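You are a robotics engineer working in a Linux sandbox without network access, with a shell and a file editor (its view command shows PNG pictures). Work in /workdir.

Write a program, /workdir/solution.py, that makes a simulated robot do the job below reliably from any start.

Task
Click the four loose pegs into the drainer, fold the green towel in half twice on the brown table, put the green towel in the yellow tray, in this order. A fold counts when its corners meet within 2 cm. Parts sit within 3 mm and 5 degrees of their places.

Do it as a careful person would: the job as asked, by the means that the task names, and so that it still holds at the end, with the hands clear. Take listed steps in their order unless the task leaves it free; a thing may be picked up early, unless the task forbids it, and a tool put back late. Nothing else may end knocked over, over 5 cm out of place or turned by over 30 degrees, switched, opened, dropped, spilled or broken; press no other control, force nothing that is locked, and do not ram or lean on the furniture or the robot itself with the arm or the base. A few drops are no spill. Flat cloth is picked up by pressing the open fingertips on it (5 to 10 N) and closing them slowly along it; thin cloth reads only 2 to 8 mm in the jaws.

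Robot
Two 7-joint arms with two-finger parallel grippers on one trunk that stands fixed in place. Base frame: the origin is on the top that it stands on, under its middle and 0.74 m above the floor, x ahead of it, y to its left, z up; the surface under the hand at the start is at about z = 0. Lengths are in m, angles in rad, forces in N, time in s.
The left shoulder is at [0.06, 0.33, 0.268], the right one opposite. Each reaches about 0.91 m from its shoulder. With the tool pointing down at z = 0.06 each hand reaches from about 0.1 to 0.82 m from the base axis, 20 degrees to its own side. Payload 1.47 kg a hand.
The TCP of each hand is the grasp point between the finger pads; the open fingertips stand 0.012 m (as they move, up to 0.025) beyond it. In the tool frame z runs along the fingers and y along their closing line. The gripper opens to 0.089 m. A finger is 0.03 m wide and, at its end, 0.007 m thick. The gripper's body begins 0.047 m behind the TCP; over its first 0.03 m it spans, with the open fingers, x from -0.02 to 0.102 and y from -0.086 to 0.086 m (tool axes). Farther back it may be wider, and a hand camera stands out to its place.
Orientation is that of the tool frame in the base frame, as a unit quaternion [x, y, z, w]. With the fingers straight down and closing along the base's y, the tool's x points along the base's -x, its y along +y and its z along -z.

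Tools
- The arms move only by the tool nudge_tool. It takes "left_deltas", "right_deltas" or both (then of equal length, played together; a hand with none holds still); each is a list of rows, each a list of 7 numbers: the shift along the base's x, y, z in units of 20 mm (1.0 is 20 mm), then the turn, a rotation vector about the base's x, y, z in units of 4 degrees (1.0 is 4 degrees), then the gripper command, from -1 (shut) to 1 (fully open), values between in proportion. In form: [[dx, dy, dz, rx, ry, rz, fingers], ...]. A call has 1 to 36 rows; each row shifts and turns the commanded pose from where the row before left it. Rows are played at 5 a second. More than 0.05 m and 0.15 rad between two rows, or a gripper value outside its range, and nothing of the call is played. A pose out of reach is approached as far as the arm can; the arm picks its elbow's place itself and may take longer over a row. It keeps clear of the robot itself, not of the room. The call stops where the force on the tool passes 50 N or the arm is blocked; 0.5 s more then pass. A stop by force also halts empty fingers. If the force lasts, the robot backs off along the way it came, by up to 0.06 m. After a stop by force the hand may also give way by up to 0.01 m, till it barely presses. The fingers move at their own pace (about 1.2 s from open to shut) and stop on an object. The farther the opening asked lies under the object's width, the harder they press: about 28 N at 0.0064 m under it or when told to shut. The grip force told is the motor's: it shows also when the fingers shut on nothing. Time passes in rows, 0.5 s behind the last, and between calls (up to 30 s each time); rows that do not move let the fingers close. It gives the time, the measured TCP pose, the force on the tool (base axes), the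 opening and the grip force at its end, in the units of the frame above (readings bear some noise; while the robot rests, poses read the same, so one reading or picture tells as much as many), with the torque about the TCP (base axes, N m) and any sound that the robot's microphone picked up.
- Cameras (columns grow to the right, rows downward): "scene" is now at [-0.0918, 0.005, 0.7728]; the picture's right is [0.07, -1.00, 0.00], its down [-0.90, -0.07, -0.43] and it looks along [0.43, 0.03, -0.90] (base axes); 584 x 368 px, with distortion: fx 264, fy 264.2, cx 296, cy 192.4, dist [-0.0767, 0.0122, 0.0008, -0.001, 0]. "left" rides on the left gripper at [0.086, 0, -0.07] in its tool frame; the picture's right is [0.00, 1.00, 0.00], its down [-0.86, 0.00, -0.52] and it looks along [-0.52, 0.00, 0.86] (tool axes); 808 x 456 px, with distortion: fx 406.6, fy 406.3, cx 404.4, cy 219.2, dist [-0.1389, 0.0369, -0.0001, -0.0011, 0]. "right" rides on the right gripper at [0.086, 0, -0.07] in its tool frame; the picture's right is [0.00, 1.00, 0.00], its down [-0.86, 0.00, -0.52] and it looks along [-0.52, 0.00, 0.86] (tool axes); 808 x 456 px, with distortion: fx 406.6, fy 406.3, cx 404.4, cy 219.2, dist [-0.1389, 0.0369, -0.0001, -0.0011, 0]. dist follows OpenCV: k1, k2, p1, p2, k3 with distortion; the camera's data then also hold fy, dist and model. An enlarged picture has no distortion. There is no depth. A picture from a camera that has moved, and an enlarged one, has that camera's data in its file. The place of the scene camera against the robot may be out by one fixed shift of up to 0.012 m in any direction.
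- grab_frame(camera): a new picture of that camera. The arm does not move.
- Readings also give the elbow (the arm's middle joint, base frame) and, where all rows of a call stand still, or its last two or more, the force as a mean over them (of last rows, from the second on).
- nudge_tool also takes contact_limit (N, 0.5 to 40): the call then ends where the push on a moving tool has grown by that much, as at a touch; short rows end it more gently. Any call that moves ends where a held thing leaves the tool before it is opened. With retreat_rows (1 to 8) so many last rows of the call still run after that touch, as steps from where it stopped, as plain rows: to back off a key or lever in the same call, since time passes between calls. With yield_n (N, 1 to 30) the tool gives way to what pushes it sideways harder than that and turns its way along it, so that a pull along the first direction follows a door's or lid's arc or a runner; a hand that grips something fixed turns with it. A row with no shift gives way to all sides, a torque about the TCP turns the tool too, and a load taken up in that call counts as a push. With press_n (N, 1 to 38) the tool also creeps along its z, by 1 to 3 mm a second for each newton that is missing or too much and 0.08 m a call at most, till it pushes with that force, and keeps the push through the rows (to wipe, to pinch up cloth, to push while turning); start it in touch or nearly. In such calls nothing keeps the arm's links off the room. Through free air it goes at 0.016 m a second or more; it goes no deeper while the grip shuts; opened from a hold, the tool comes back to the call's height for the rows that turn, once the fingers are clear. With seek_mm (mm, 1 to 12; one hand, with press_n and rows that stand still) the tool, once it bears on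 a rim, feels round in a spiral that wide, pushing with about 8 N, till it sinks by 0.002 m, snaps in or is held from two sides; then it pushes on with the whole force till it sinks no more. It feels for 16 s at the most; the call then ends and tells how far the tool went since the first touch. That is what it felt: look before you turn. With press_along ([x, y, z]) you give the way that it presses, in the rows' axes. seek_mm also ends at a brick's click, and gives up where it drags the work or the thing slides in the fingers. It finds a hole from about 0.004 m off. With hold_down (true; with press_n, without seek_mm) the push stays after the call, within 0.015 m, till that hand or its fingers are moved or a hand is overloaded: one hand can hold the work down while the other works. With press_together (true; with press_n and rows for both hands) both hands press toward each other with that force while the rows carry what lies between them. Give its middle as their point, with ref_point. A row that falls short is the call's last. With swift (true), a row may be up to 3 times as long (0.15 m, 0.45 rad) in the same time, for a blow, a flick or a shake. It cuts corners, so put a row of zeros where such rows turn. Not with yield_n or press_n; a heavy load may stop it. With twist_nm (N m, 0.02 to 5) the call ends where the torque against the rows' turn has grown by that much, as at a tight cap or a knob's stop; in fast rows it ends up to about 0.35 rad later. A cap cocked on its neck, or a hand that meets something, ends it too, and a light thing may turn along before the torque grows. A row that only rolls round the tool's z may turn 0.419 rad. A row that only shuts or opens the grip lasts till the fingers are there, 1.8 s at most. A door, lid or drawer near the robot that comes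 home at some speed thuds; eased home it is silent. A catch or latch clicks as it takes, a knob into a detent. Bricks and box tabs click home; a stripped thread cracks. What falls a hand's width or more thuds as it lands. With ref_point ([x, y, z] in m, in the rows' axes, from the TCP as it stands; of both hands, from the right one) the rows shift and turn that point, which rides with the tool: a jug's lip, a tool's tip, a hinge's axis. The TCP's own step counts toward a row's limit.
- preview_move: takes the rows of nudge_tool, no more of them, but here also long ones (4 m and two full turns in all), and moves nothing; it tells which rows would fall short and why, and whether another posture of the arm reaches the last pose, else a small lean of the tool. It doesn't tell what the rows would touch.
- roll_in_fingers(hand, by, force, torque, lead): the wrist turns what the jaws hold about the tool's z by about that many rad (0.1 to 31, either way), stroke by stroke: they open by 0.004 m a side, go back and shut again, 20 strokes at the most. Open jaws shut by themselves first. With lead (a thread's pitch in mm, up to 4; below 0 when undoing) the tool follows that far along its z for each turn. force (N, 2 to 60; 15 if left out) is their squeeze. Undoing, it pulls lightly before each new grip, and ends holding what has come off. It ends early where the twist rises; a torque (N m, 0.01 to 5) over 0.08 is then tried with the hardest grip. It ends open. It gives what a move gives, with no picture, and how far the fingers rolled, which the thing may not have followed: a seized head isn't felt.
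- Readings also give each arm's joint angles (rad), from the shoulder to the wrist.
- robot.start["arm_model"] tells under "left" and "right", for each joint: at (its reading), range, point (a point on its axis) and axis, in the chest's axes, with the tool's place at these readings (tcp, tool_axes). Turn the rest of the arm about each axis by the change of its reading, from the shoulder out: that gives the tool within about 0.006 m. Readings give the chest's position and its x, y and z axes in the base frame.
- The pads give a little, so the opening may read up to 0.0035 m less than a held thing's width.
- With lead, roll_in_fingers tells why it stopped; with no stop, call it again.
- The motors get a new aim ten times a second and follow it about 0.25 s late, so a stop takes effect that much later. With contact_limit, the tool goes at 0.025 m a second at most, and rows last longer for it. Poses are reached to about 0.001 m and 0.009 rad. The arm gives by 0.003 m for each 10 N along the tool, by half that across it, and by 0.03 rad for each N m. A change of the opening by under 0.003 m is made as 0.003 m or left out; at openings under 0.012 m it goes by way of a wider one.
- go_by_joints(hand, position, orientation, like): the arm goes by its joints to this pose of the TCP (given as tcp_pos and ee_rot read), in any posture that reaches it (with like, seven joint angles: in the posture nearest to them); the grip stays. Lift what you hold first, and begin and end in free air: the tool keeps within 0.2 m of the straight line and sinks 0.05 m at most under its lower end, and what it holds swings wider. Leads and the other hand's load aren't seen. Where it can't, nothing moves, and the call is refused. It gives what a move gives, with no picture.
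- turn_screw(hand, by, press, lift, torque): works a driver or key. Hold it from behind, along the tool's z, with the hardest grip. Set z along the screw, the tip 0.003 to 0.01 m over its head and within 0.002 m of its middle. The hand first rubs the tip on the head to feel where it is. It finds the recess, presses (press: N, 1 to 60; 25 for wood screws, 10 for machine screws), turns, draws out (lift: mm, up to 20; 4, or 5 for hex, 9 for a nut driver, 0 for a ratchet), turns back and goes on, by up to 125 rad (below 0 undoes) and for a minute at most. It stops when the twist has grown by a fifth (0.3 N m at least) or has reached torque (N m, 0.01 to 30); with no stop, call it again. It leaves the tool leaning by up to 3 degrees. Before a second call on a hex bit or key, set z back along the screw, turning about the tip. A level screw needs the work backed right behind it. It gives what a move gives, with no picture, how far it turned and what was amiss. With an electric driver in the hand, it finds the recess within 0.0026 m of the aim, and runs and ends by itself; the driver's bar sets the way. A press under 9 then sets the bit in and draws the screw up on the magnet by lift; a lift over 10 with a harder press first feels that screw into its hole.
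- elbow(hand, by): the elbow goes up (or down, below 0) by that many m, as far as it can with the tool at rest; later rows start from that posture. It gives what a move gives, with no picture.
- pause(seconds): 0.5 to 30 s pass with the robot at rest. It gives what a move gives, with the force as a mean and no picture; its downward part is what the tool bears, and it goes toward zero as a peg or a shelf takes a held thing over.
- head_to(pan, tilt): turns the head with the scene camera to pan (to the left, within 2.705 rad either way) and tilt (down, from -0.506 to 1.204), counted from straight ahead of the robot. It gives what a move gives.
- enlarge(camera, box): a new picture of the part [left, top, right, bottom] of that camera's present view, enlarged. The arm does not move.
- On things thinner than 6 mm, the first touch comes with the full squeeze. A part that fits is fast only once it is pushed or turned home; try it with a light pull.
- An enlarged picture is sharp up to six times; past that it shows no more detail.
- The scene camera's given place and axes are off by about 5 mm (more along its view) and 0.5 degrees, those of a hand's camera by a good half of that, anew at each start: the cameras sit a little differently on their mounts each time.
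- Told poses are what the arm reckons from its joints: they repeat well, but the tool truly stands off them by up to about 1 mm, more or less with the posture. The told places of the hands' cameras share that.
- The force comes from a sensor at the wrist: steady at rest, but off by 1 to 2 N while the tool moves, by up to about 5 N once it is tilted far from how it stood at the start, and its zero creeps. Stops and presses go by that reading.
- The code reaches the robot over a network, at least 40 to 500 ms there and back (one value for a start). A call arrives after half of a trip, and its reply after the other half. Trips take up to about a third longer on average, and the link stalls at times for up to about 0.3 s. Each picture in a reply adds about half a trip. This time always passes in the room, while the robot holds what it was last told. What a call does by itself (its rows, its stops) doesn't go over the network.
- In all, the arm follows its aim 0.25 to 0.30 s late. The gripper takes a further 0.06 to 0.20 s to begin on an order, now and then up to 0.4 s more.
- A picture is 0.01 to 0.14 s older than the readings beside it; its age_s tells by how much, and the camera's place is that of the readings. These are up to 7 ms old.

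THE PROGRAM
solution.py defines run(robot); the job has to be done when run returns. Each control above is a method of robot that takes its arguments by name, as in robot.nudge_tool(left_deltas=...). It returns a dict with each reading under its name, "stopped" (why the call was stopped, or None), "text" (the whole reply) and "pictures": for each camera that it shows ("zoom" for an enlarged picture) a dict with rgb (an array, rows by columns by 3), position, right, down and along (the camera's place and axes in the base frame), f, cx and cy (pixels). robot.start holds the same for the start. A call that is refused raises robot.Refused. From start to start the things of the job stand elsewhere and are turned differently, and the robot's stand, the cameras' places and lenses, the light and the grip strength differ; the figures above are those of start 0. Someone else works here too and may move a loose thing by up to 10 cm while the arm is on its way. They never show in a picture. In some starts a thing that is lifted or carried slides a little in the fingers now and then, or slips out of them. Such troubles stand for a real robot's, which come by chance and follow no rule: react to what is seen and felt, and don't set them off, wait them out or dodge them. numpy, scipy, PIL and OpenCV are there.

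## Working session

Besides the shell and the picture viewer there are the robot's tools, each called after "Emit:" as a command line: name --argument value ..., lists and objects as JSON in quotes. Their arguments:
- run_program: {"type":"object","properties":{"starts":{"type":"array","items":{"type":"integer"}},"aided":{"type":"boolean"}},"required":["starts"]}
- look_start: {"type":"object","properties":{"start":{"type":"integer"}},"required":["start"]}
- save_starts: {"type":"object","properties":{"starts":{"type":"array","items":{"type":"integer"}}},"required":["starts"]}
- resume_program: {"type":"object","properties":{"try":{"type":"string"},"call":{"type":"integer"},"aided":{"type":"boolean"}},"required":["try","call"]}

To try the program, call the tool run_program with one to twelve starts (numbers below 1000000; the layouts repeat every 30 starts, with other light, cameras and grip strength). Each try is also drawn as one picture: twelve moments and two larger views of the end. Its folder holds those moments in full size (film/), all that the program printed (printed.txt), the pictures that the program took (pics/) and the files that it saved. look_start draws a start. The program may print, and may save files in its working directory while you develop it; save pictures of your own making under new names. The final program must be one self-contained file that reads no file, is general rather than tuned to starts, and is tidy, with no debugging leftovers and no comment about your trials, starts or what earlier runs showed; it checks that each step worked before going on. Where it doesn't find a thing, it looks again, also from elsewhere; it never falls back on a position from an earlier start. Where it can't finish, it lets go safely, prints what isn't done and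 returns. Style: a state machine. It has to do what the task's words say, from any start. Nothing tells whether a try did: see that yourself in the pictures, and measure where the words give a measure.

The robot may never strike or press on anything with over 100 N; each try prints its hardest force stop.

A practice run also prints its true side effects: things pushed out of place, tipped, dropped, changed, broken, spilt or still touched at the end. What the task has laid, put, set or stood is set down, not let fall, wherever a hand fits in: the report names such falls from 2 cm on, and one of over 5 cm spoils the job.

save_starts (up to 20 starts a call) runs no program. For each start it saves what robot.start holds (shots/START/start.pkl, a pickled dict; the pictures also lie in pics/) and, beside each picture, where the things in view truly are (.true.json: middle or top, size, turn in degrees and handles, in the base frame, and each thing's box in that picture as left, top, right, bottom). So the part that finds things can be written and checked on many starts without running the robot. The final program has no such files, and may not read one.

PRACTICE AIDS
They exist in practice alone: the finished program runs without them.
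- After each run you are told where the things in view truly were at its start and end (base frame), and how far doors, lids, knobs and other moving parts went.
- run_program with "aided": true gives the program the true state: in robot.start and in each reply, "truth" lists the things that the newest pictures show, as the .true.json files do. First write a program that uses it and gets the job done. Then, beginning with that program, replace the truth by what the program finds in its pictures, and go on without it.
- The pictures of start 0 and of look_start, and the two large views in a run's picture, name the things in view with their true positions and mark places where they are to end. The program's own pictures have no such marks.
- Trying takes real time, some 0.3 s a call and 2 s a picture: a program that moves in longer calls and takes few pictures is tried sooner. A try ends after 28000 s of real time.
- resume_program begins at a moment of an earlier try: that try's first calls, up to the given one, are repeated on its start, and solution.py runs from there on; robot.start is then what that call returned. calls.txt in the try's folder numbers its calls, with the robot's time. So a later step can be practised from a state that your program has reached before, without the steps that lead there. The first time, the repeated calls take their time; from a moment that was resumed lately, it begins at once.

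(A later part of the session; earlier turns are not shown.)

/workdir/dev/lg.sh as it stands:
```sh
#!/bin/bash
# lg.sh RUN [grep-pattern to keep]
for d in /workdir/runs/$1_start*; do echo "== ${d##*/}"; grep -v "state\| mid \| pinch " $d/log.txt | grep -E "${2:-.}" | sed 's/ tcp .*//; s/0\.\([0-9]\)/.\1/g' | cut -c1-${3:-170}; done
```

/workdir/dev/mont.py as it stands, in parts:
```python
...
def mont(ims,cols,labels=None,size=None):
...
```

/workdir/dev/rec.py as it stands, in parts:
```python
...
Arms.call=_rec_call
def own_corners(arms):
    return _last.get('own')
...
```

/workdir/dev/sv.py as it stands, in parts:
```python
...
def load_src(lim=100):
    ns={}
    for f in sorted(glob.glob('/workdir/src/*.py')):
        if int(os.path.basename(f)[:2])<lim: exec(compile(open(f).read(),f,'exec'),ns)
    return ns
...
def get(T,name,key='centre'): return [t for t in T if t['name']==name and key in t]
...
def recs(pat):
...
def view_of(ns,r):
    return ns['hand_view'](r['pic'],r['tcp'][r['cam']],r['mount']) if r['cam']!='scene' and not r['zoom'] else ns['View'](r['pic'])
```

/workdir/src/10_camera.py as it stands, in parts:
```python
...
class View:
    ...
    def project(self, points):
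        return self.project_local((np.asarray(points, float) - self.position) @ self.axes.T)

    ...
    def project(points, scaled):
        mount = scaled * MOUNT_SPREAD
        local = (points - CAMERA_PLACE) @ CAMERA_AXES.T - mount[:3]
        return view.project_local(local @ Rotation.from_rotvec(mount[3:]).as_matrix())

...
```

Emit:
run_program --starts '[13,20,26,7,10]' --aided true

```text
start 13: the program ran to its end; ended at 68 s after 41 calls; force stops 0; side effects: none; picture: runs/025_start13/film.png
truly, at the start (base frame, m): drainer peg middle [0.007, 0.182, 0.061], turned -99.0 degrees; drainer peg middle [0.057, 0.174, 0.061], turned -99.0 degrees; drainer peg middle [-0.001, 0.132, 0.061], turned -99.0 degrees; drainer peg middle [0.048, 0.124, 0.061], turned -99.0 degrees; green towel middle [0.22, -0.077, 0.025], its own corners [[0.113, -0.133, 0.001], [0.209, -0.131, 0.001], [0.339, -0.073, 0.001], [0.244, -0.117, 0.02]], 19% lying open; brown table top [0.285, -0.08, 0.0], turned 90.0 degrees; yellow tray top [0.273, -0.448, 0.004], turned 80.0 degrees; glassware drainer middle [0.225, 0.205, 0.064], turned -90.0 degrees; yellow tray middle [0.273, -0.448, 0.011], turned -100.0 degrees
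truly, at the end (base frame, m): drainer peg middle [0.007, 0.182, 0.061], turned -99.0 degrees; drainer peg middle [0.057, 0.174, 0.061], turned -99.0 degrees; drainer peg middle [-0.001, 0.132, 0.061], turned -99.0 degrees; drainer peg middle [0.048, 0.124, 0.061], turned -99.0 degrees; green towel middle [0.368, 0.158, 0.022], its own corners [[0.312, 0.106, 0.001], [0.435, 0.161, 0.001], [0.388, 0.079, 0.013], [0.351, 0.139, 0.045]], 18% lying open; brown table top [0.285, -0.08, 0.0], turned 90.0 degrees; yellow tray top [0.303, -0.447, 0.004], turned 80.0 degrees; glassware drainer middle [0.225, 0.205, 0.064], turned -90.0 degrees; peg block middle [0.028, 0.153, 0.01], turned -99.0 degrees

start 20: the program ran to its end; ended at 234 s after 106 calls; force stops 0; side effects: tea towel is still touched; picture: runs/025_start20/film.png
truly, at the start (base frame, m): drainer peg middle [0.034, 0.163, 0.061], turned -79.0 degrees; drainer peg middle [0.083, 0.172, 0.061], turned -79.0 degrees; drainer peg middle [0.043, 0.113, 0.061], turned -79.0 degrees; drainer peg middle [0.092, 0.123, 0.061], turned -79.0 degrees; green towel middle [0.223, 0.011, 0.02], its own corners [[0.119, -0.006, 0.001], [0.211, -0.045, 0.001], [0.344, -0.012, 0.001], [0.256, -0.032, 0.036]], 20% lying open; brown table top [0.285, -0.08, 0.0], turned 90.0 degrees; yellow tray top [0.301, -0.403, 0.004], turned 105.0 degrees; glassware drainer middle [0.225, 0.205, 0.064], turned -90.0 degrees; yellow tray middle [0.301, -0.403, 0.011], turned -75.0 degrees; peg block middle [0.063, 0.143, 0.01], turned -79.0 degrees
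truly, at the end (base frame, m): drainer peg middle [0.034, 0.163, 0.061], turned -79.0 degrees; drainer peg middle [0.083, 0.172, 0.061], turned -79.0 degrees; drainer peg middle [0.043, 0.113, 0.061], turned -79.0 degrees; drainer peg middle [0.092, 0.123, 0.061], turned -79.0 degrees; green towel middle [0.403, 0.037, 0.04], its own corners [[0.37, 0.134, 0.001], [0.396, 0.14, 0.188], [0.342, -0.032, 0.001], [0.491, -0.077, 0.005]], 36% lying open; brown table top [0.285, -0.08, 0.0], turned 90.0 degrees; yellow tray top [0.317, -0.446, 0.004], turned 105.0 degrees; glassware drainer middle [0.225, 0.205, 0.064], turned -90.0 degrees; yellow tray middle [0.317, -0.446, 0.011], turned -75.0 degrees; peg block middle [0.063, 0.143, 0.01], turned -79.0 degrees

start 26: the program ran to its end; ended at 206 s after 87 calls; force stops 0; side effects: tea towel is still touched; picture: runs/025_start26/film.png
truly, at the start (base frame, m): drainer peg middle [0.015, 0.191, 0.061], turned -101.0 degrees; drainer peg middle [0.065, 0.181, 0.061], turned -101.0 degrees; drainer peg middle [0.006, 0.141, 0.061], turned -101.0 degrees; drainer peg middle [0.055, 0.132, 0.061], turned -101.0 degrees; green towel middle [0.171, -0.011, 0.019], its own corners [[0.068, -0.027, 0.001], [0.154, -0.065, 0.001], [0.292, -0.036, 0.001], [0.202, -0.048, 0.033]], 20% lying open; brown table top [0.285, -0.08, 0.0], turned 90.0 degrees; yellow tray top [0.28, -0.387, 0.004], turned 67.0 degrees; glassware drainer middle [0.225, 0.205, 0.064], turned -90.0 degrees; yellow tray middle [0.28, -0.387, 0.011], turned -113.0 degrees
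truly, at the end (base frame, m): drainer peg middle [0.015, 0.191, 0.061], turned -101.0 degrees; drainer peg middle [0.065, 0.181, 0.061], turned -101.0 degrees; drainer peg middle [0.006, 0.141, 0.061], turned -101.0 degrees; drainer peg middle [0.055, 0.132, 0.061], turned -101.0 degrees; green towel middle [0.353, -0.085, 0.025], its own corners [[0.438, -0.27, 0.001], [0.348, -0.232, 0.087], [0.346, 0.074, 0.092], [0.446, 0.08, 0.001]], 56% lying open; brown table top [0.285, -0.08, 0.0], turned 90.0 degrees; yellow tray top [0.311, -0.463, 0.004], turned 66.0 degrees; glassware drainer middle [0.225, 0.205, 0.064], turned -90.0 degrees; yellow tray middle [0.311, -0.463, 0.011], turned -114.0 degrees; peg block middle [0.035, 0.161, 0.01], turned -101.0 degrees

start 7: the program ran to its end; ended at 173 s after 136 calls; force stops 0; side effects: none; picture: runs/025_start7/film.png
truly, at the start (base frame, m): drainer peg middle [0.425, -0.392, 0.061], turned 59.0 degrees; drainer peg middle [0.382, -0.366, 0.061], turned 59.0 degrees; drainer peg middle [0.451, -0.349, 0.061], turned 59.0 degrees; drainer peg middle [0.408, -0.323, 0.061], turned 59.0 degrees; green towel middle [0.245, -0.173, 0.022], its own corners [[0.352, -0.132, 0.001], [0.265, -0.118, 0.001], [0.126, -0.191, 0.001], [0.234, -0.13, 0.033]], 18% lying open; brown table top [0.165, -0.17, 0.0], turned -90.0 degrees; yellow tray top [0.278, 0.05, 0.004], turned -82.0 degrees; peg block middle [0.417, -0.357, 0.01], turned 59.0 degrees; yellow tray middle [0.278, 0.05, 0.011], turned 98.0 degrees; glassware drainer middle [0.225, -0.455, 0.064], turned 90.0 degrees
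truly, at the end (base frame, m): drainer peg middle [0.281, -0.426, 0.073], turned 47.0 degrees; drainer peg middle [0.281, -0.484, 0.073], turned 31.0 degrees; drainer peg middle [0.225, -0.426, 0.073], turned 31.0 degrees; drainer peg middle [0.225, -0.484, 0.073], turned 1.0 degrees; green towel middle [0.292, -0.17, 0.017], its own corners [[0.395, -0.177, 0.016], [0.327, -0.09, 0.001], [0.171, -0.192, 0.001], [0.271, -0.262, 0.027]], 22% lying open; brown table top [0.165, -0.17, 0.0], turned -90.0 degrees; yellow tray top [0.34, 0.351, 0.004], turned -83.0 degrees; peg block middle [0.417, -0.357, 0.01], turned 58.0 degrees; yellow tray middle [0.34, 0.351, 0.011], turned 97.0 degrees; glassware drainer middle [0.225, -0.455, 0.064], turned 90.0 degrees

start 10: the program ran to its end; ended at 197 s after 146 calls; force stops 0; side effects: none; picture: runs/025_start10/film.png
truly, at the start (base frame, m): drainer peg middle [0.381, 0.004, 0.061], turned 78.0 degrees; drainer peg middle [0.332, 0.014, 0.061], turned 78.0 degrees; drainer peg middle [0.391, 0.053, 0.061], turned 78.0 degrees; drainer peg middle [0.342, 0.063, 0.061], turned 78.0 degrees; green towel middle [0.169, 0.126, 0.025], its own corners [[0.271, 0.174, 0.001], [0.172, 0.179, 0.001], [0.052, 0.09, 0.001], [0.154, 0.174, 0.008]], 18% lying open; brown table top [0.115, 0.18, 0.0], turned -90.0 degrees; yellow tray middle [0.212, 0.544, 0.011], turned 111.0 degrees; peg block middle [0.362, 0.034, 0.01], turned 78.0 degrees
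truly, at the end (base frame, m): drainer peg middle [0.231, -0.134, 0.073], turned 64.0 degrees; drainer peg middle [0.175, -0.076, 0.073], turned 81.0 degrees; drainer peg middle [0.231, -0.076, 0.073], turned 51.0 degrees; drainer peg middle [0.175, -0.134, 0.073], turned 59.0 degrees; green towel middle [0.388, 0.126, 0.028], its own corners [[0.302, 0.194, 0.001], [0.4, 0.138, 0.006], [0.385, 0.034, 0.027], [0.472, 0.145, -0.024]], 19% lying open; brown table top [0.115, 0.18, 0.0], turned -90.0 degrees; yellow tray top [0.212, 0.663, 0.004], turned -70.0 degrees; yellow tray middle [0.212, 0.663, 0.011], turned 110.0 degrees; peg block middle [0.362, 0.034, 0.01], turned 78.0 degrees; glassware drainer middle [0.175, -0.105, 0.064], turned 90.0 degrees
```

```bash
cd /workdir; dev/lg.sh 025 '^c[0-9]+ t[0-9]+ v[0-9]+ (plan|rim|slid|tray|gather|SETB|stop|pinched|stretch|  TRUTH|ears|flat|tips|heard)' 200
```

```text
== 025_start10
c35 t40 v11 heard snap
c57 t66 v15 heard snap
c79 t90 v19 heard snap
c101 t115 v23 heard snap
c104 t119 v23 plan .4341 .32 tray [.211,.543] -> [.211,.663]
c109 t129 v24 rim [.1766,.6348] .3591 .0027 [.1,-.1,.2]
c110 t132 v24 slid [.3,-.1,-.2]
c114 t136 v25 tray now [-.001,-.001] .3591
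c121 t151 v27 gather .04 .0388 0 [-.2,.1,.5]
c122 t153 v27 gather .022 .0216 .2 [.1,.4,.2]
c123 t154 v27 gather .018 .0168 .4 [.1,.3,.3]
c124 t156 v27 gather .014 .0145 4.7 [0.,.1,.6]
c128 t166 v28   TRUTH [[.403,-.079,.186],[.362,-.105,.106],[.305,.007,.009],[.4,-.115,.001]] open .16 top .229
c129 t170 v28 stopped stopped in row 12 (left hand): the arm was blocked (forearm on something outside); the commanded pose is now the measured one
c129 t170 v28 SETBACK stopped in row 12 (left hand): the arm was blocked (forearm on something outside); the commanded pose is now the measured one
c130 t170 v29   TRUTH [[.403,-.079,.186],[.36,-.106,.105],[.305,.007,.009],[.4,-.115,.001]] open .16 top .229
c138 t182 v31 gather .04 .0381 .6 [.1,.4,.9]
c139 t184 v31 gather .022 .0201 .8 [.3,.1,1.2]
c140 t185 v31 gather .018 .0177 .8 [.1,.3,1.6]
c141 t186 v31 gather .014 .0133 1.9 [-.1,.5,3.]
c142 t187 v31 gather .0105 .01 4 [-.6,.8,3.6]
c145 t196 v31 stopped stopped in row 10 (right hand): the held thing left the tool; the commanded pose is now the measured one
c145 t196 v31 SETBACK stopped in row 10 (right hand): the held thing left the tool; the commanded pose is now the measured one
c146 t196 v32   TRUTH [[.302,.194,.001],[.4,.138,.006],[.385,.034,.027],[.472,.145,-.024]] open .19 top .084
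== 025_start13
c10 t12 v5 plan .44 -.08 tray [.273,-.446] -> [.303,-.446]
c15 t24 v6 rim [.2895,-.3504] 6.114 .0029 [-.1,.2,.2]
c16 t25 v6 slid [0.,-.6,.1]
c20 t30 v7 tray now [.001,.001] 2.972
c27 t40 v9 gather .04 .0396 .3 [.1,.6,1.]
c28 t42 v9 gather .022 .0205 1.2 [.3,.4,1.4]
c29 t43 v9 gather .018 .0172 2.4 [.5,.7,3.]
c30 t44 v9 gather .014 .0132 2.5 [.3,.6,3.3]
c31 t46 v9 gather .0105 .0099 4.9 [.1,1.,3.9]
c35 t57 v10   TRUTH [[.313,.107,.001],[.419,.109,.071],[.38,.102,.17],[.361,.154,.217]] open .14 top .227
c37 t62 v10 SETBACK the right hand fell short of its aim
c38 t62 v11   TRUTH [[.313,.107,.001],[.43,.124,.07],[.385,.11,.171],[.363,.163,.215]] open .14 top .226
c40 t68 v11 stopped stopped in row 1 (left hand): the arm was blocked (hand on the other arm); the commanded pose is now the measured one
c40 t68 v11 SETBACK stopped in row 1 (left hand): the arm was blocked (hand on the other arm); the commanded pose is now the measured one
c41 t68 v12   TRUTH [[.312,.106,.001],[.435,.161,.001],[.388,.079,.013],[.351,.139,.045]] open .18 top .061
== 025_start20
c10 t13 v5 plan .44 -.08 tray [.301,-.402] -> [.316,-.447]
c15 t26 v6 rim [.3251,-.4957] .2593 .0028 [.5,-.2,1.2]
c16 t28 v6 slid [.2,.1,-.2]
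c20 t33 v7 tray now [.001,.003] .2593
c27 t46 v9 gather .04 .04 .1 [.1,-.5,.5]
c28 t48 v9 gather .022 .0199 1 [.2,-.4,1.4]
c29 t49 v9 gather .018 .0176 1.8 [.4,-.5,2.3]
c30 t50 v9 gather .014 .0137 1.3 [.5,-.2,1.9]
c31 t51 v9 gather .0105 .0101 2.4 [.6,-.2,3.]
c32 t52 v9 gather .007 .0056 5.7 [.4,.2,3.]
c36 t62 v10   TRUTH [[.324,-.143,.001],[.356,-.165,.006],[.46,-.32,.128],[.346,-.341,.198]] open .21 top .216
c41 t78 v11 pinched left touch .0255 [.3309,-.166,.0276] w .0039
c48 t95 v12   TRUTH [[.371,.155,.195],[.351,.057,.007],[.365,-.193,.004],[.377,0.,.001]] open .42 top .206
c53 t105 v13 pinched right touch .024 [.3605,-.1714,.0259] w .002
c56 t112 v13 stretch .4209 ([.1,-1.1,.4] [.1,1.3,-.2]) (.0031 .0025)
c59 t118 v14   TRUTH [[.259,.126,.084],[.427,-.017,.009],[.26,-.284,.091],[.411,-.133,.01]] open .41 top .095
c59 t118 v14 ears (([.436,-.026] -3.054 1.732) ([.4225,-.146] 3.106 1.78))
c65 t138 v15 pinched left touch .0238 [.4024,-.0259,.0257] w .0031
c68 t143 v15 stretch .3305 ([-.3,-1.3,.3] [.3,1.7,-.1]) (.0031 .002)
c74 t157 v16   TRUTH [[.431,.144,.008],[.286,.096,.012],[.312,-.258,.003],[.48,-.215,.011]] open .78 top .018
c74 t157 v16 flat ([.3555,-.0701] 1.713 [.3895,.2278]) .0802 (([.493,-.2285] 2.633 1.644) ([.4375,.136] -2.228 1.81) ([.2365,.103] -.6351 1.913) ([.271,-.272] .7869 1.913))
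c79 t167 v17 stopped stopped in row 4 (left hand): the held thing left the tool; the commanded pose is now the measured one
c79 t167 v17 SETBACK stopped in row 4 (left hand): the held thing left the tool; the commanded pose is now the measured one
c80 t167 v18   TRUTH [[.431,.136,.016],[.293,.103,.012],[.312,-.25,.003],[.481,-.214,.011]] open .77 top .018
c88 t186 v20 pinched right touch .0241 [.4656,-.2019,.026] w .0036
c93 t197 v21   TRUTH [[.433,-.184,.001],[.359,-.002,.003],[.374,-.343,.02],[.385,-.311,.199]] open .42 top .207
c98 t214 v22 pinched left touch .0239 [.3763,-.0171,.0263] w .0028
c105 t233 v23   TRUTH [[.37,.134,.001],[.395,.14,.188],[.342,-.032,.001],[.491,-.077,.005]] open .36 top .201
c105 t233 v23 SETBACK a corner of the towel could not be pinched
c106 t233 v24   TRUTH [[.37,.134,.001],[.396,.14,.188],[.342,-.032,.001],[.491,-.077,.005]] open .36 top .201
== 025_start26
c10 t14 v5 plan .44 -.08 tray [.278,-.387] -> [.308,-.462]
c15 t28 v6 rim [.239,-.4759] 5.874 .0027 [.3,-.7,.8]
c16 t30 v6 slid [-.3,.5,.1]
c20 t36 v7 tray now [.002,-0.] 2.723
c27 t48 v9 gather .04 .0375 .5 [-.1,-.2,.5]
c28 t50 v9 gather .022 .0208 1 [-.1,-.3,.9]
c29 t51 v9 gather .018 .0167 2.4 [-.4,0.,1.]
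c30 t52 v9 gather .014 .0132 3.8 [-.2,-.1,1.8]
c34 t64 v10   TRUTH [[.321,.053,.001],[.296,.053,.001],[.388,.101,.166],[.359,.155,.205]] open .17 top .222
c39 t80 v11 pinched right touch .0256 [.3264,.0382,.0276] w .0032
c46 t96 v12   TRUTH [[.452,-.277,.015],[.341,-.32,.195],[.273,-.125,.001],[.429,-.111,.001]] open .31 top .201
c51 t114 v13 pinched left touch .0237 [.421,-.1194,.026] w .0049
c54 t121 v13 stretch .387 ([-.4,-2.1,0.] [-.2,1.7,-.3]) (.0041 .0032)
c57 t126 v14   TRUTH [[.4,-.163,.001],[.232,-.275,.084],[.346,.011,.001],[.28,.109,.078]] open .4 top .09
c57 t126 v14 ears (([.3985,-.17] 2.94 1.755))
c63 t144 v15 pinched right touch .0239 [.3813,-.1408,.0256] w .0027
c66 t150 v15 stretch .3204 ([-.2,-1.6,0.] [-.2,1.,-.3]) (.0041 .0024)
c72 t163 v16   TRUTH [[.312,-.253,.004],[.446,-.238,.001],[.419,.122,.001],[.285,.084,.002]] open .72 top .022
c72 t163 v16 flat ([.3367,-.0769] 1.645 [.3823,.2136]) .07656 (([.2275,.103] -.6059 1.751) ([.4165,.118] -2.251 1.777) ([.2485,-.2735] .903 1.876) ([.4525,-.2405] 2.54 2.12))
c77 t179 v17 pinched left touch .0241 [.407,.1058,.0259] w .0027
c82 t195 v18 pinched right touch .0237 [.4353,-.2067,.0256] w .0027
c86 t205 v19 SETBACK a far corner of the towel does not lie free
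c87 t205 v20   TRUTH [[.438,-.27,.001],[.348,-.232,.087],[.346,.074,.092],[.446,.08,.001]] open .56 top .107
== 025_start7
c35 t40 v11 heard snap
c57 t68 v15 heard snap
c79 t94 v19 heard snap
c101 t119 v23 heard snap
c104 t123 v23 plan .44 2.776e-16 tray [.279,.05] -> [.339,.35]
c109 t133 v24 rim [.2907,-.0482] .1296 .0029 [.2,-.1,-.1]
c110 t140 v24 slid [.1,.5,.1]
c114 t145 v25 tray now [.001,0.] .1196
c121 t154 v27 gather .04 .0391 .4 [0.,0.,1.3]
c122 t156 v27 gather .022 .0209 5.4 [-.6,-.7,5.5]
c123 t158 v27 stopped stopped in row 9 (right hand): the held thing left the tool; the commanded pose is now the measured one
c123 t158 v27 SETBACK stopped in row 9 (right hand): the held thing left the tool; the commanded pose is now the measured one
c124 t158 v28   TRUTH [[.394,-.156,.001],[.33,-.092,.001],[.172,-.19,.001],[.254,-.241,.032]] open .22 top .063
c132 t169 v30 gather .04 .0377 1.2 [0.,-1.,3.1]
c133 t171 v30 gather .022 .0212 2.3 [.4,-.7,2.9]
c134 t172 v30 gather .018 .0177 4.3 [-.2,-.3,3.6]
c135 t173 v30 stopped stopped in row 5 (right hand): the held thing left the tool; the commanded pose is now the measured one
c135 t173 v30 SETBACK stopped in row 5 (right hand): the held thing left the tool; the commanded pose is now the measured one
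c136 t173 v31   TRUTH [[.395,-.177,.016],[.327,-.09,.001],[.171,-.192,.001],[.271,-.262,.027]] open .22 top .06
```

```bash
cd /workdir/dev; cat vw.py; python vw.py 3 640 025_start7:27,30 025_start10:27,28 025_start13:9,10 025_start20:9,10 025_start26:9
```

```text
# vw.py cols width run:n,n,n run:n ...  -> view/a.png
from sv import *; from mont import *
ims=[];lab=[]; w=int(sys.argv[2])
for a in sys.argv[3:]:
    run,ns_=a.split(':'); R=recs(run); idx=[]
    for n in ns_.split(','): idx+=list(range(int(n.split('-')[0]),int(n.split('-')[-1])+1))
    for n in idx:
        if n in R:
            im=R[n]['pic']['rgb'][:,:,::-1].copy(); ims.append(cv2.resize(im,(w,int(w*im.shape[0]/im.shape[1])),interpolation=cv2.INTER_AREA)); lab.append(f"{run.split('start')[-1]}:{n} {R[n]['cam']}")
cv2.imwrite('/workdir/view/a.png',mont(ims,int(sys.argv[1]),lab))
```

View /workdir/view/a.png

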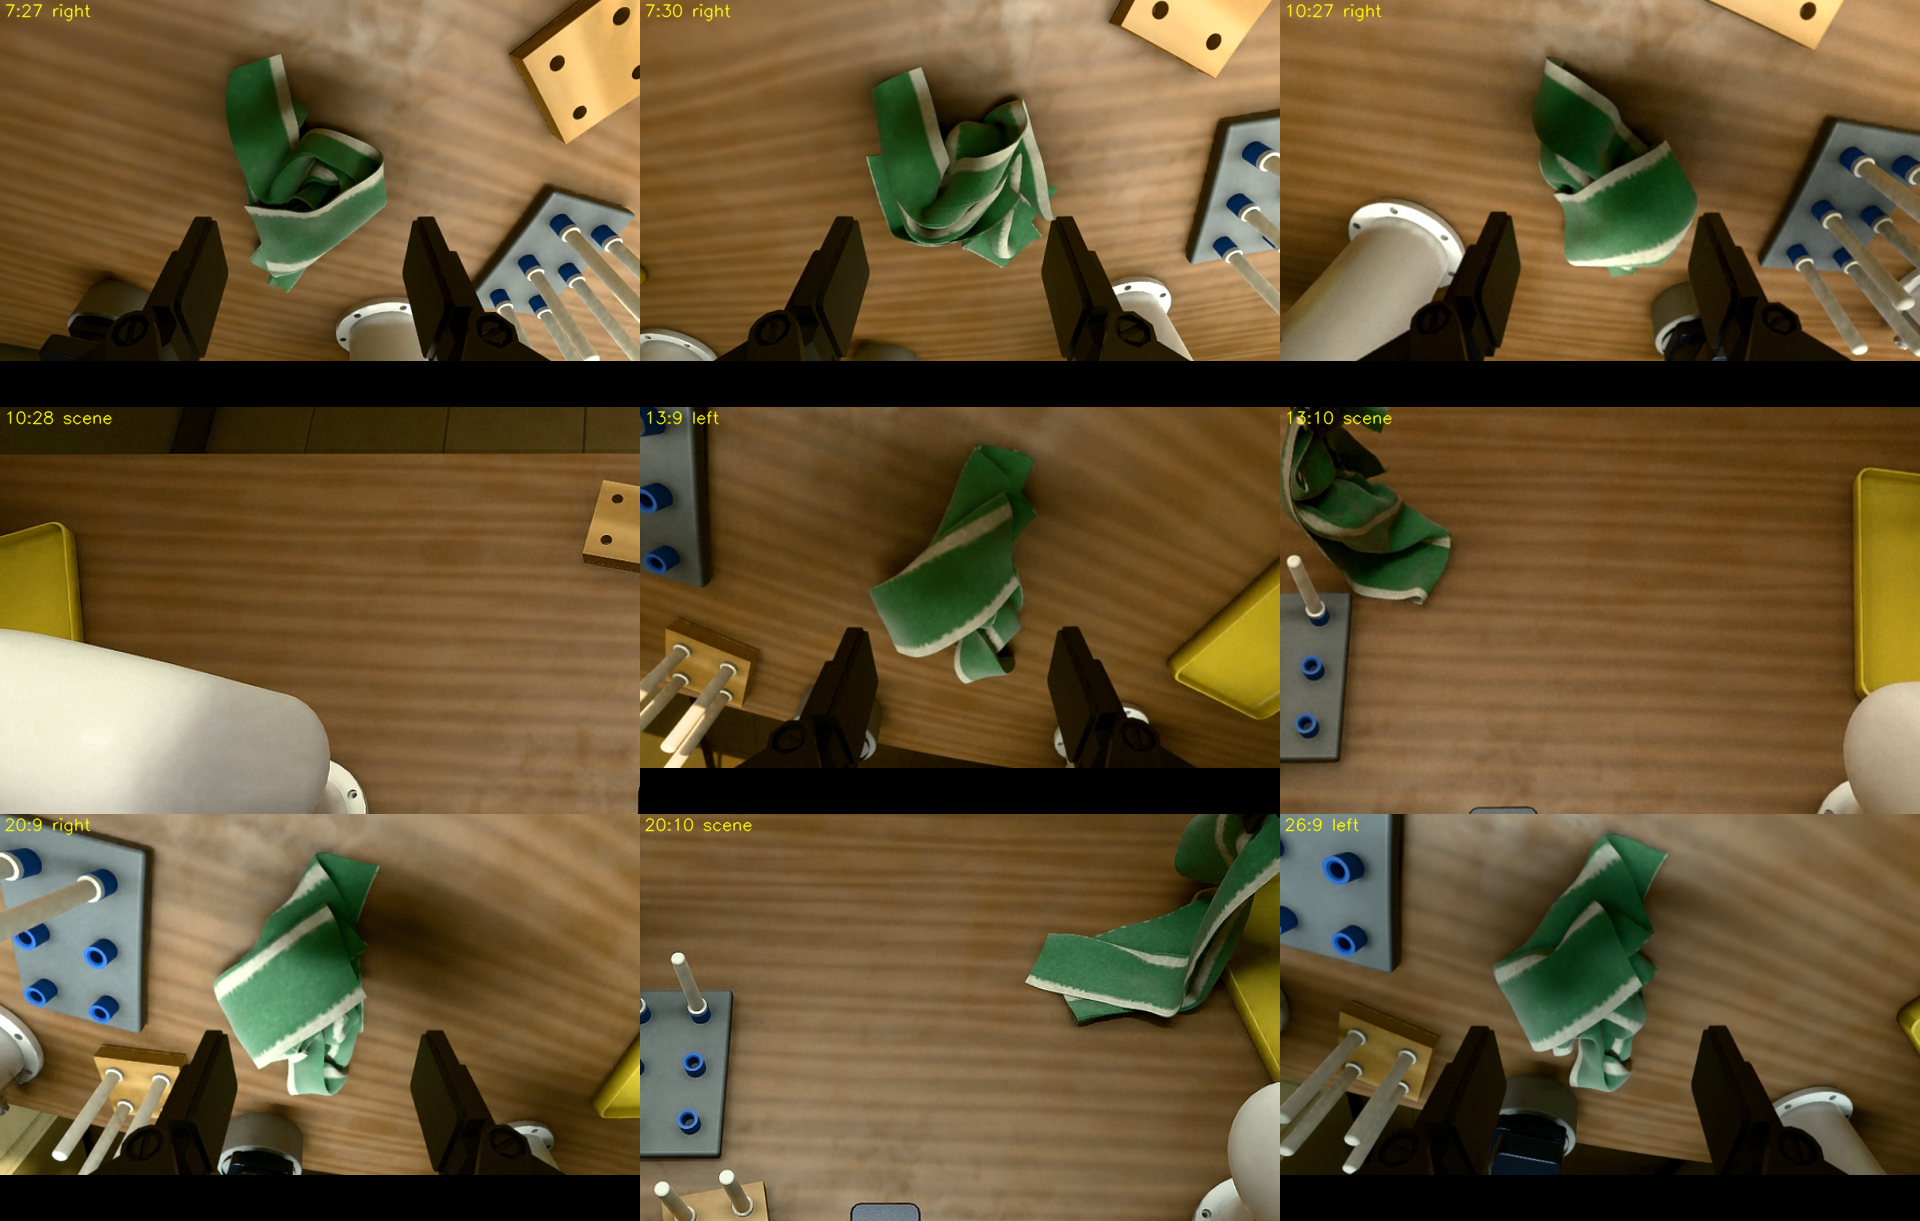

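```bash
cd /workdir/dev; python vw.py 4 480 025_start26:11,12,13,14,15,16,17,18,19,20 025_start20:12,14,16,17,18,21,22,23
```

```text
(no output)
```

View /workdir/view/a.png

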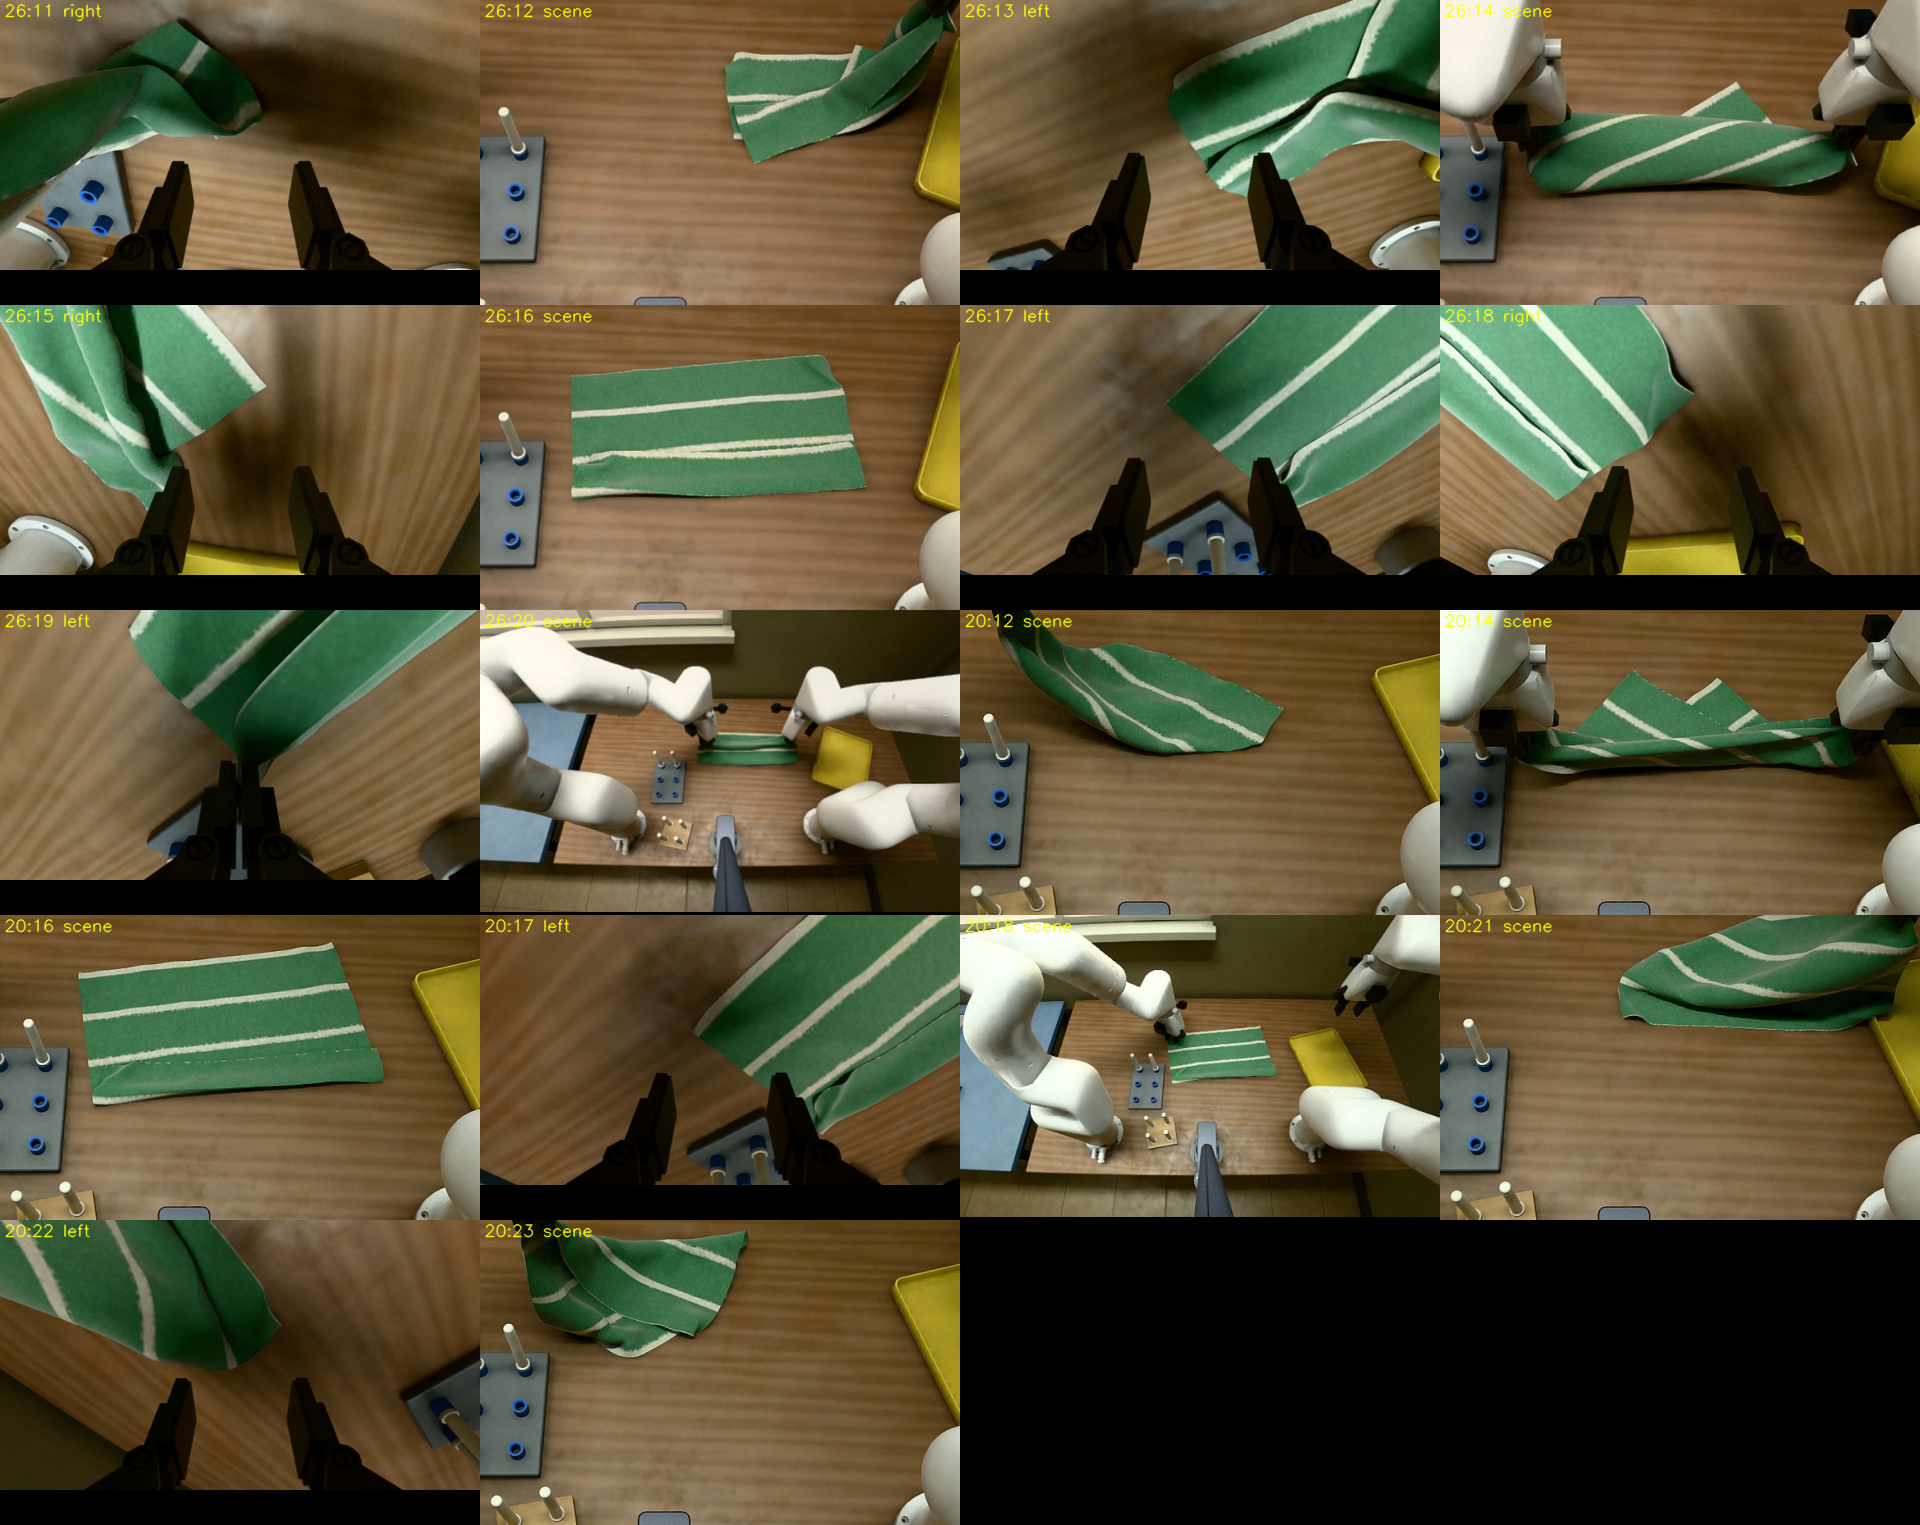

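```bash
cd /workdir/dev; cat sv.py; cat > vw.py <<'E'
# vw.py cols width run:n,n,n run:n ...  -> view/a.png  (true corners marked when known)
from sv import *; from mont import *
ns=load_src(); ims=[];lab=[]; w=int(sys.argv[2])
for a in sys.argv[3:]:
    run,ns_=a.split(':'); R=recs(run); idx=[]
    for n in ns_.split(','): idx+=list(range(int(n.split('-')[0]),int(n.split('-')[-1])+1))
    for n in idx:
        if n in R:
            im=R[n]['pic']['rgb'][:,:,::-1].copy(); k=w/im.shape[1]; im=cv2.resize(im,(w,int(k*im.shape[0])),interpolation=cv2.INTER_AREA)
            for t in R[n].get('truth') or []:
                if 'own_corners' in t:
                    for i,p in enumerate(view_of(ns,R[n]).project(np.array(t['own_corners']))*k):
                        if abs(p).max()<3000: p=tuple(int(v) for v in p); cv2.circle(im,p,3,(0,0,255),-1); cv2.putText(im,str(i),(p[0]+4,p[1]),0,.45,(255,255,255),1)
            ims.append(im); lab.append(f"{run.split('start')[-1]}:{n} {R[n]['cam']}")
cv2.imwrite('/workdir/view/a.png',mont(ims,int(sys.argv[1]),lab))
E
python vw.py 3 640 025_start26:9,11,12,13,16,18,19 025_start7:27 025_start10:27
```

```text
import pickle,glob,json,sys,os
sys.path.insert(0,'/workdir/dev')
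def load_src(lim=100):
    ns={}
    for f in sorted(glob.glob('/workdir/src/*.py')):
        if int(os.path.basename(f)[:2])<lim: exec(compile(open(f).read(),f,'exec'),ns)
    return ns
def surveys(pat='014'):
    out={}
    for d in glob.glob(f'/workdir/runs/{pat}_start*'):
        if os.path.exists(d+'/survey.pkl'): out[int(d.split('start')[-1])]=pickle.load(open(d+'/survey.pkl','rb'))
    return dict(sorted(out.items()))
def views(ns,sv):
    import numpy as np
    V={}
    for h in ns['HANDS']:
        m=ns['find_mount'](ns['View'](sv[h+'_open']))
        if m is None: print('no mount',h); m=np.zeros(6)
        for k in ('_open','_shut'): V[h+k]=ns['hand_view'](sv[h+k],np.array(sv['reading'][h+'_tcp_pos']),m)
    V['scene']=ns['View'](sv['scene']); return V
def truth(s,extra=()):
    out=[]
    for f in glob.glob(f'/workdir/shots/{s}/pics/*.true.json'):
        d=json.load(open(f)); out+=d if isinstance(d,list) else d.get('things',[])
    out+=list(extra); u={}
    for t in out: u[t['name']+str(t.get('centre'))]=t
    return list(u.values())
def get(T,name,key='centre'): return [t for t in T if t['name']==name and key in t]
def rundir(pat):
    return sorted(glob.glob('/workdir/runs/'+pat+('' if 'start' in pat else '*')))[-1]
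def recs(pat):
    import cv2
    out={}
    with open(rundir(pat)+'/views.pkl','rb') as f:
        while True:
            try: r=pickle.load(f)
            except EOFError: break
            r['pic']['rgb']=cv2.imdecode(r['pic']['rgb'],1); out[r['n']]=r
    return out
def view_of(ns,r):
    return ns['hand_view'](r['pic'],r['tcp'][r['cam']],r['mount']) if r['cam']!='scene' and not r['zoom'] else ns['View'](r['pic'])
```

View /workdir/view/a.png

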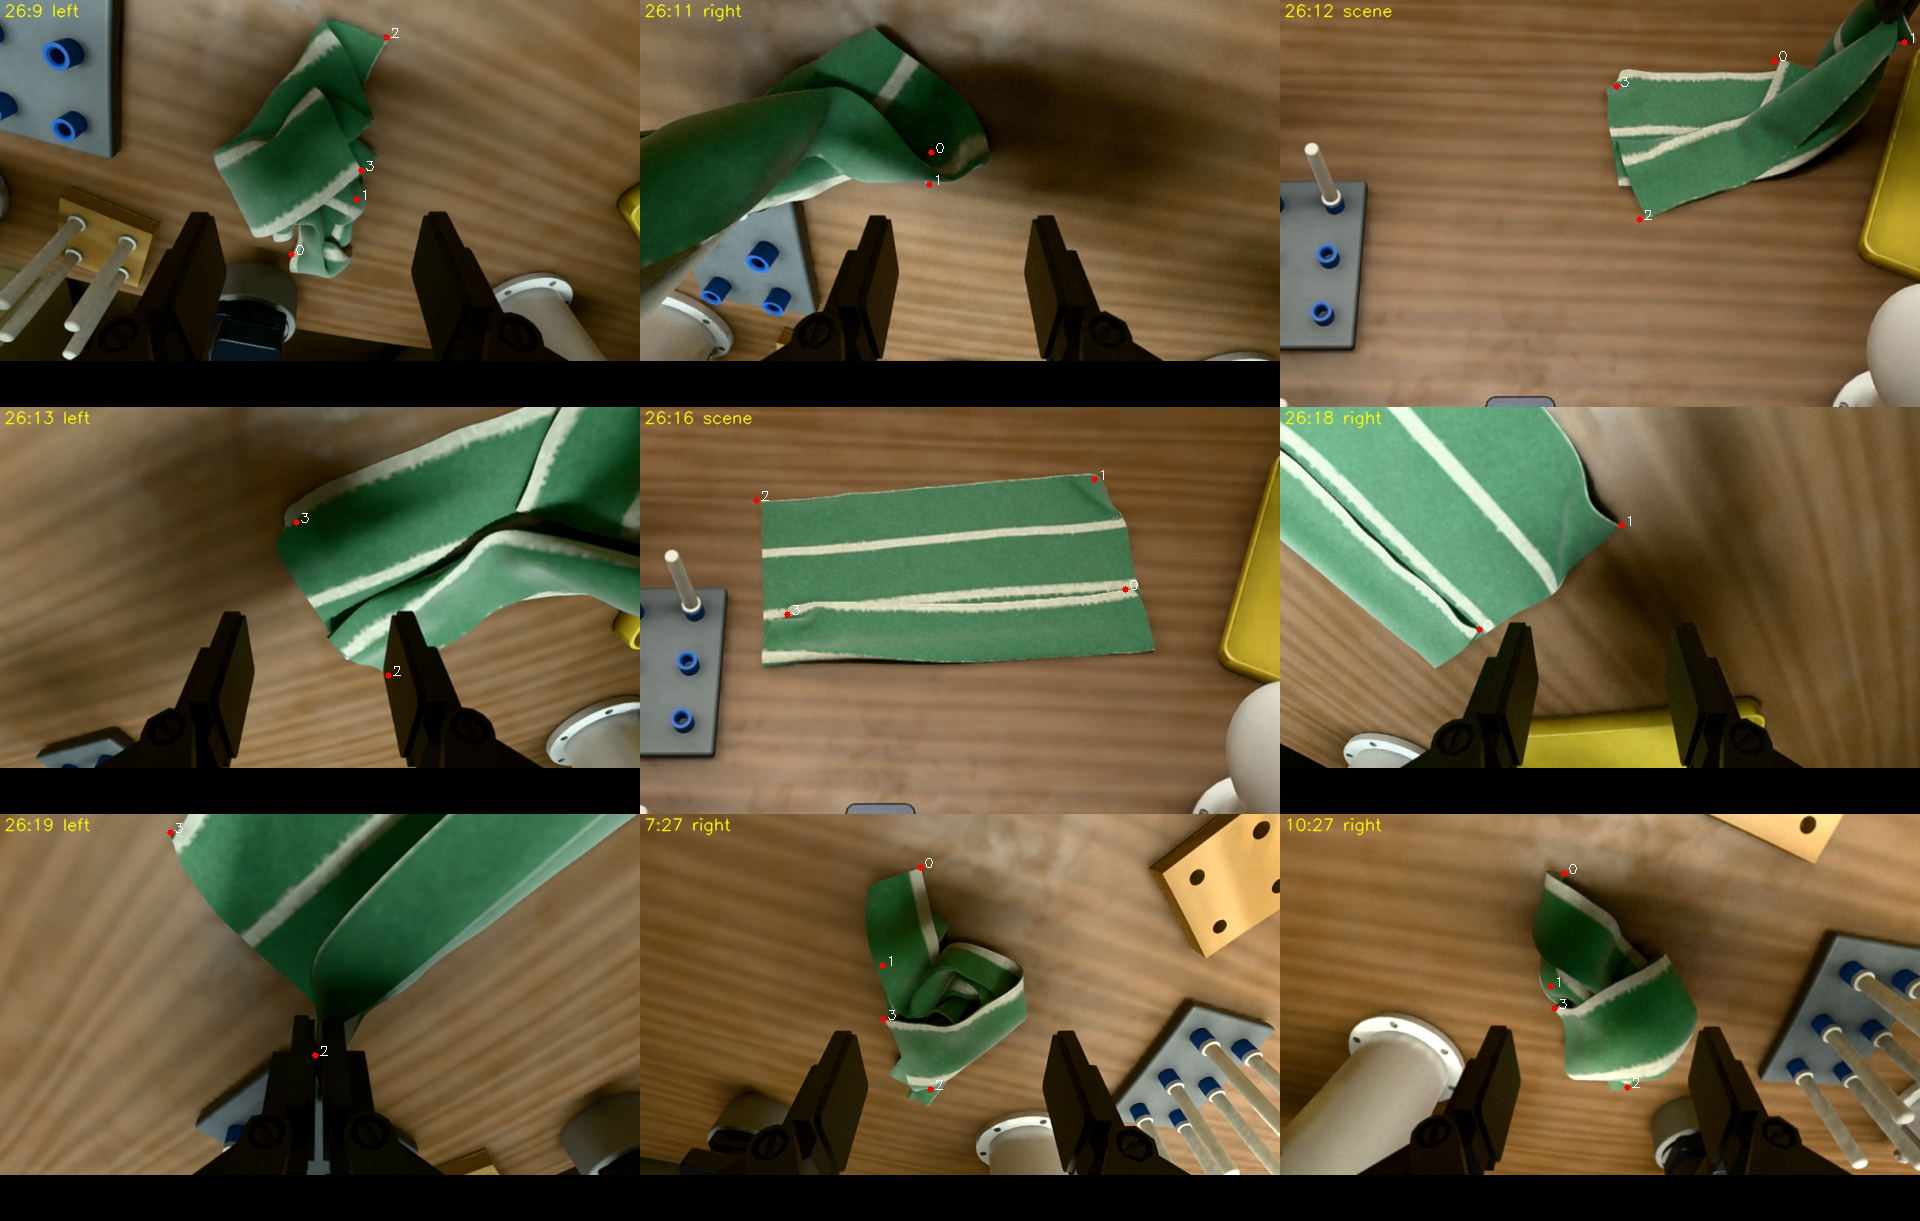

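```bash
cd /workdir/dev; grep -n "^12[5-9]\|^130" ../runs/025_start10/calls.txt | cut -c1-300; python - <<'E'
from sv import *; import numpy as np
R=recs('025_start10')
for n in (28,29): print(n,R[n]['pose'])
E
python vw.py 2 900 025_start10:29,32 025_start13:11,12
```

```text
125:125 158.5 s nudge_tool
126:126 161.5 s nudge_tool
127:127 165.5 s nudge_tool
128:128 165.5 s enlarge
129:129 170.4 s nudge_tool
130:130 170.4 s grab_frame
28 {'left': (array([0.3597, 0.6501, 0.2603]), np.float64(0.001999999333333835), array([-0.00600197,  0.00199399])), 'right': (array([ 0.3737, -0.1298,  0.2088]), np.float64(0.565667681256405), array([-0.00303769,  0.00328383]))}
29 {'left': (array([0.241 , 0.3728, 0.2256]), np.float64(-1.2870022175865685), array([-0.00359993,  0.01519969])), 'right': (array([ 0.3737, -0.1295,  0.2091]), np.float64(0.5675882184166559), array([-0.00056,  0.00192]))}
```

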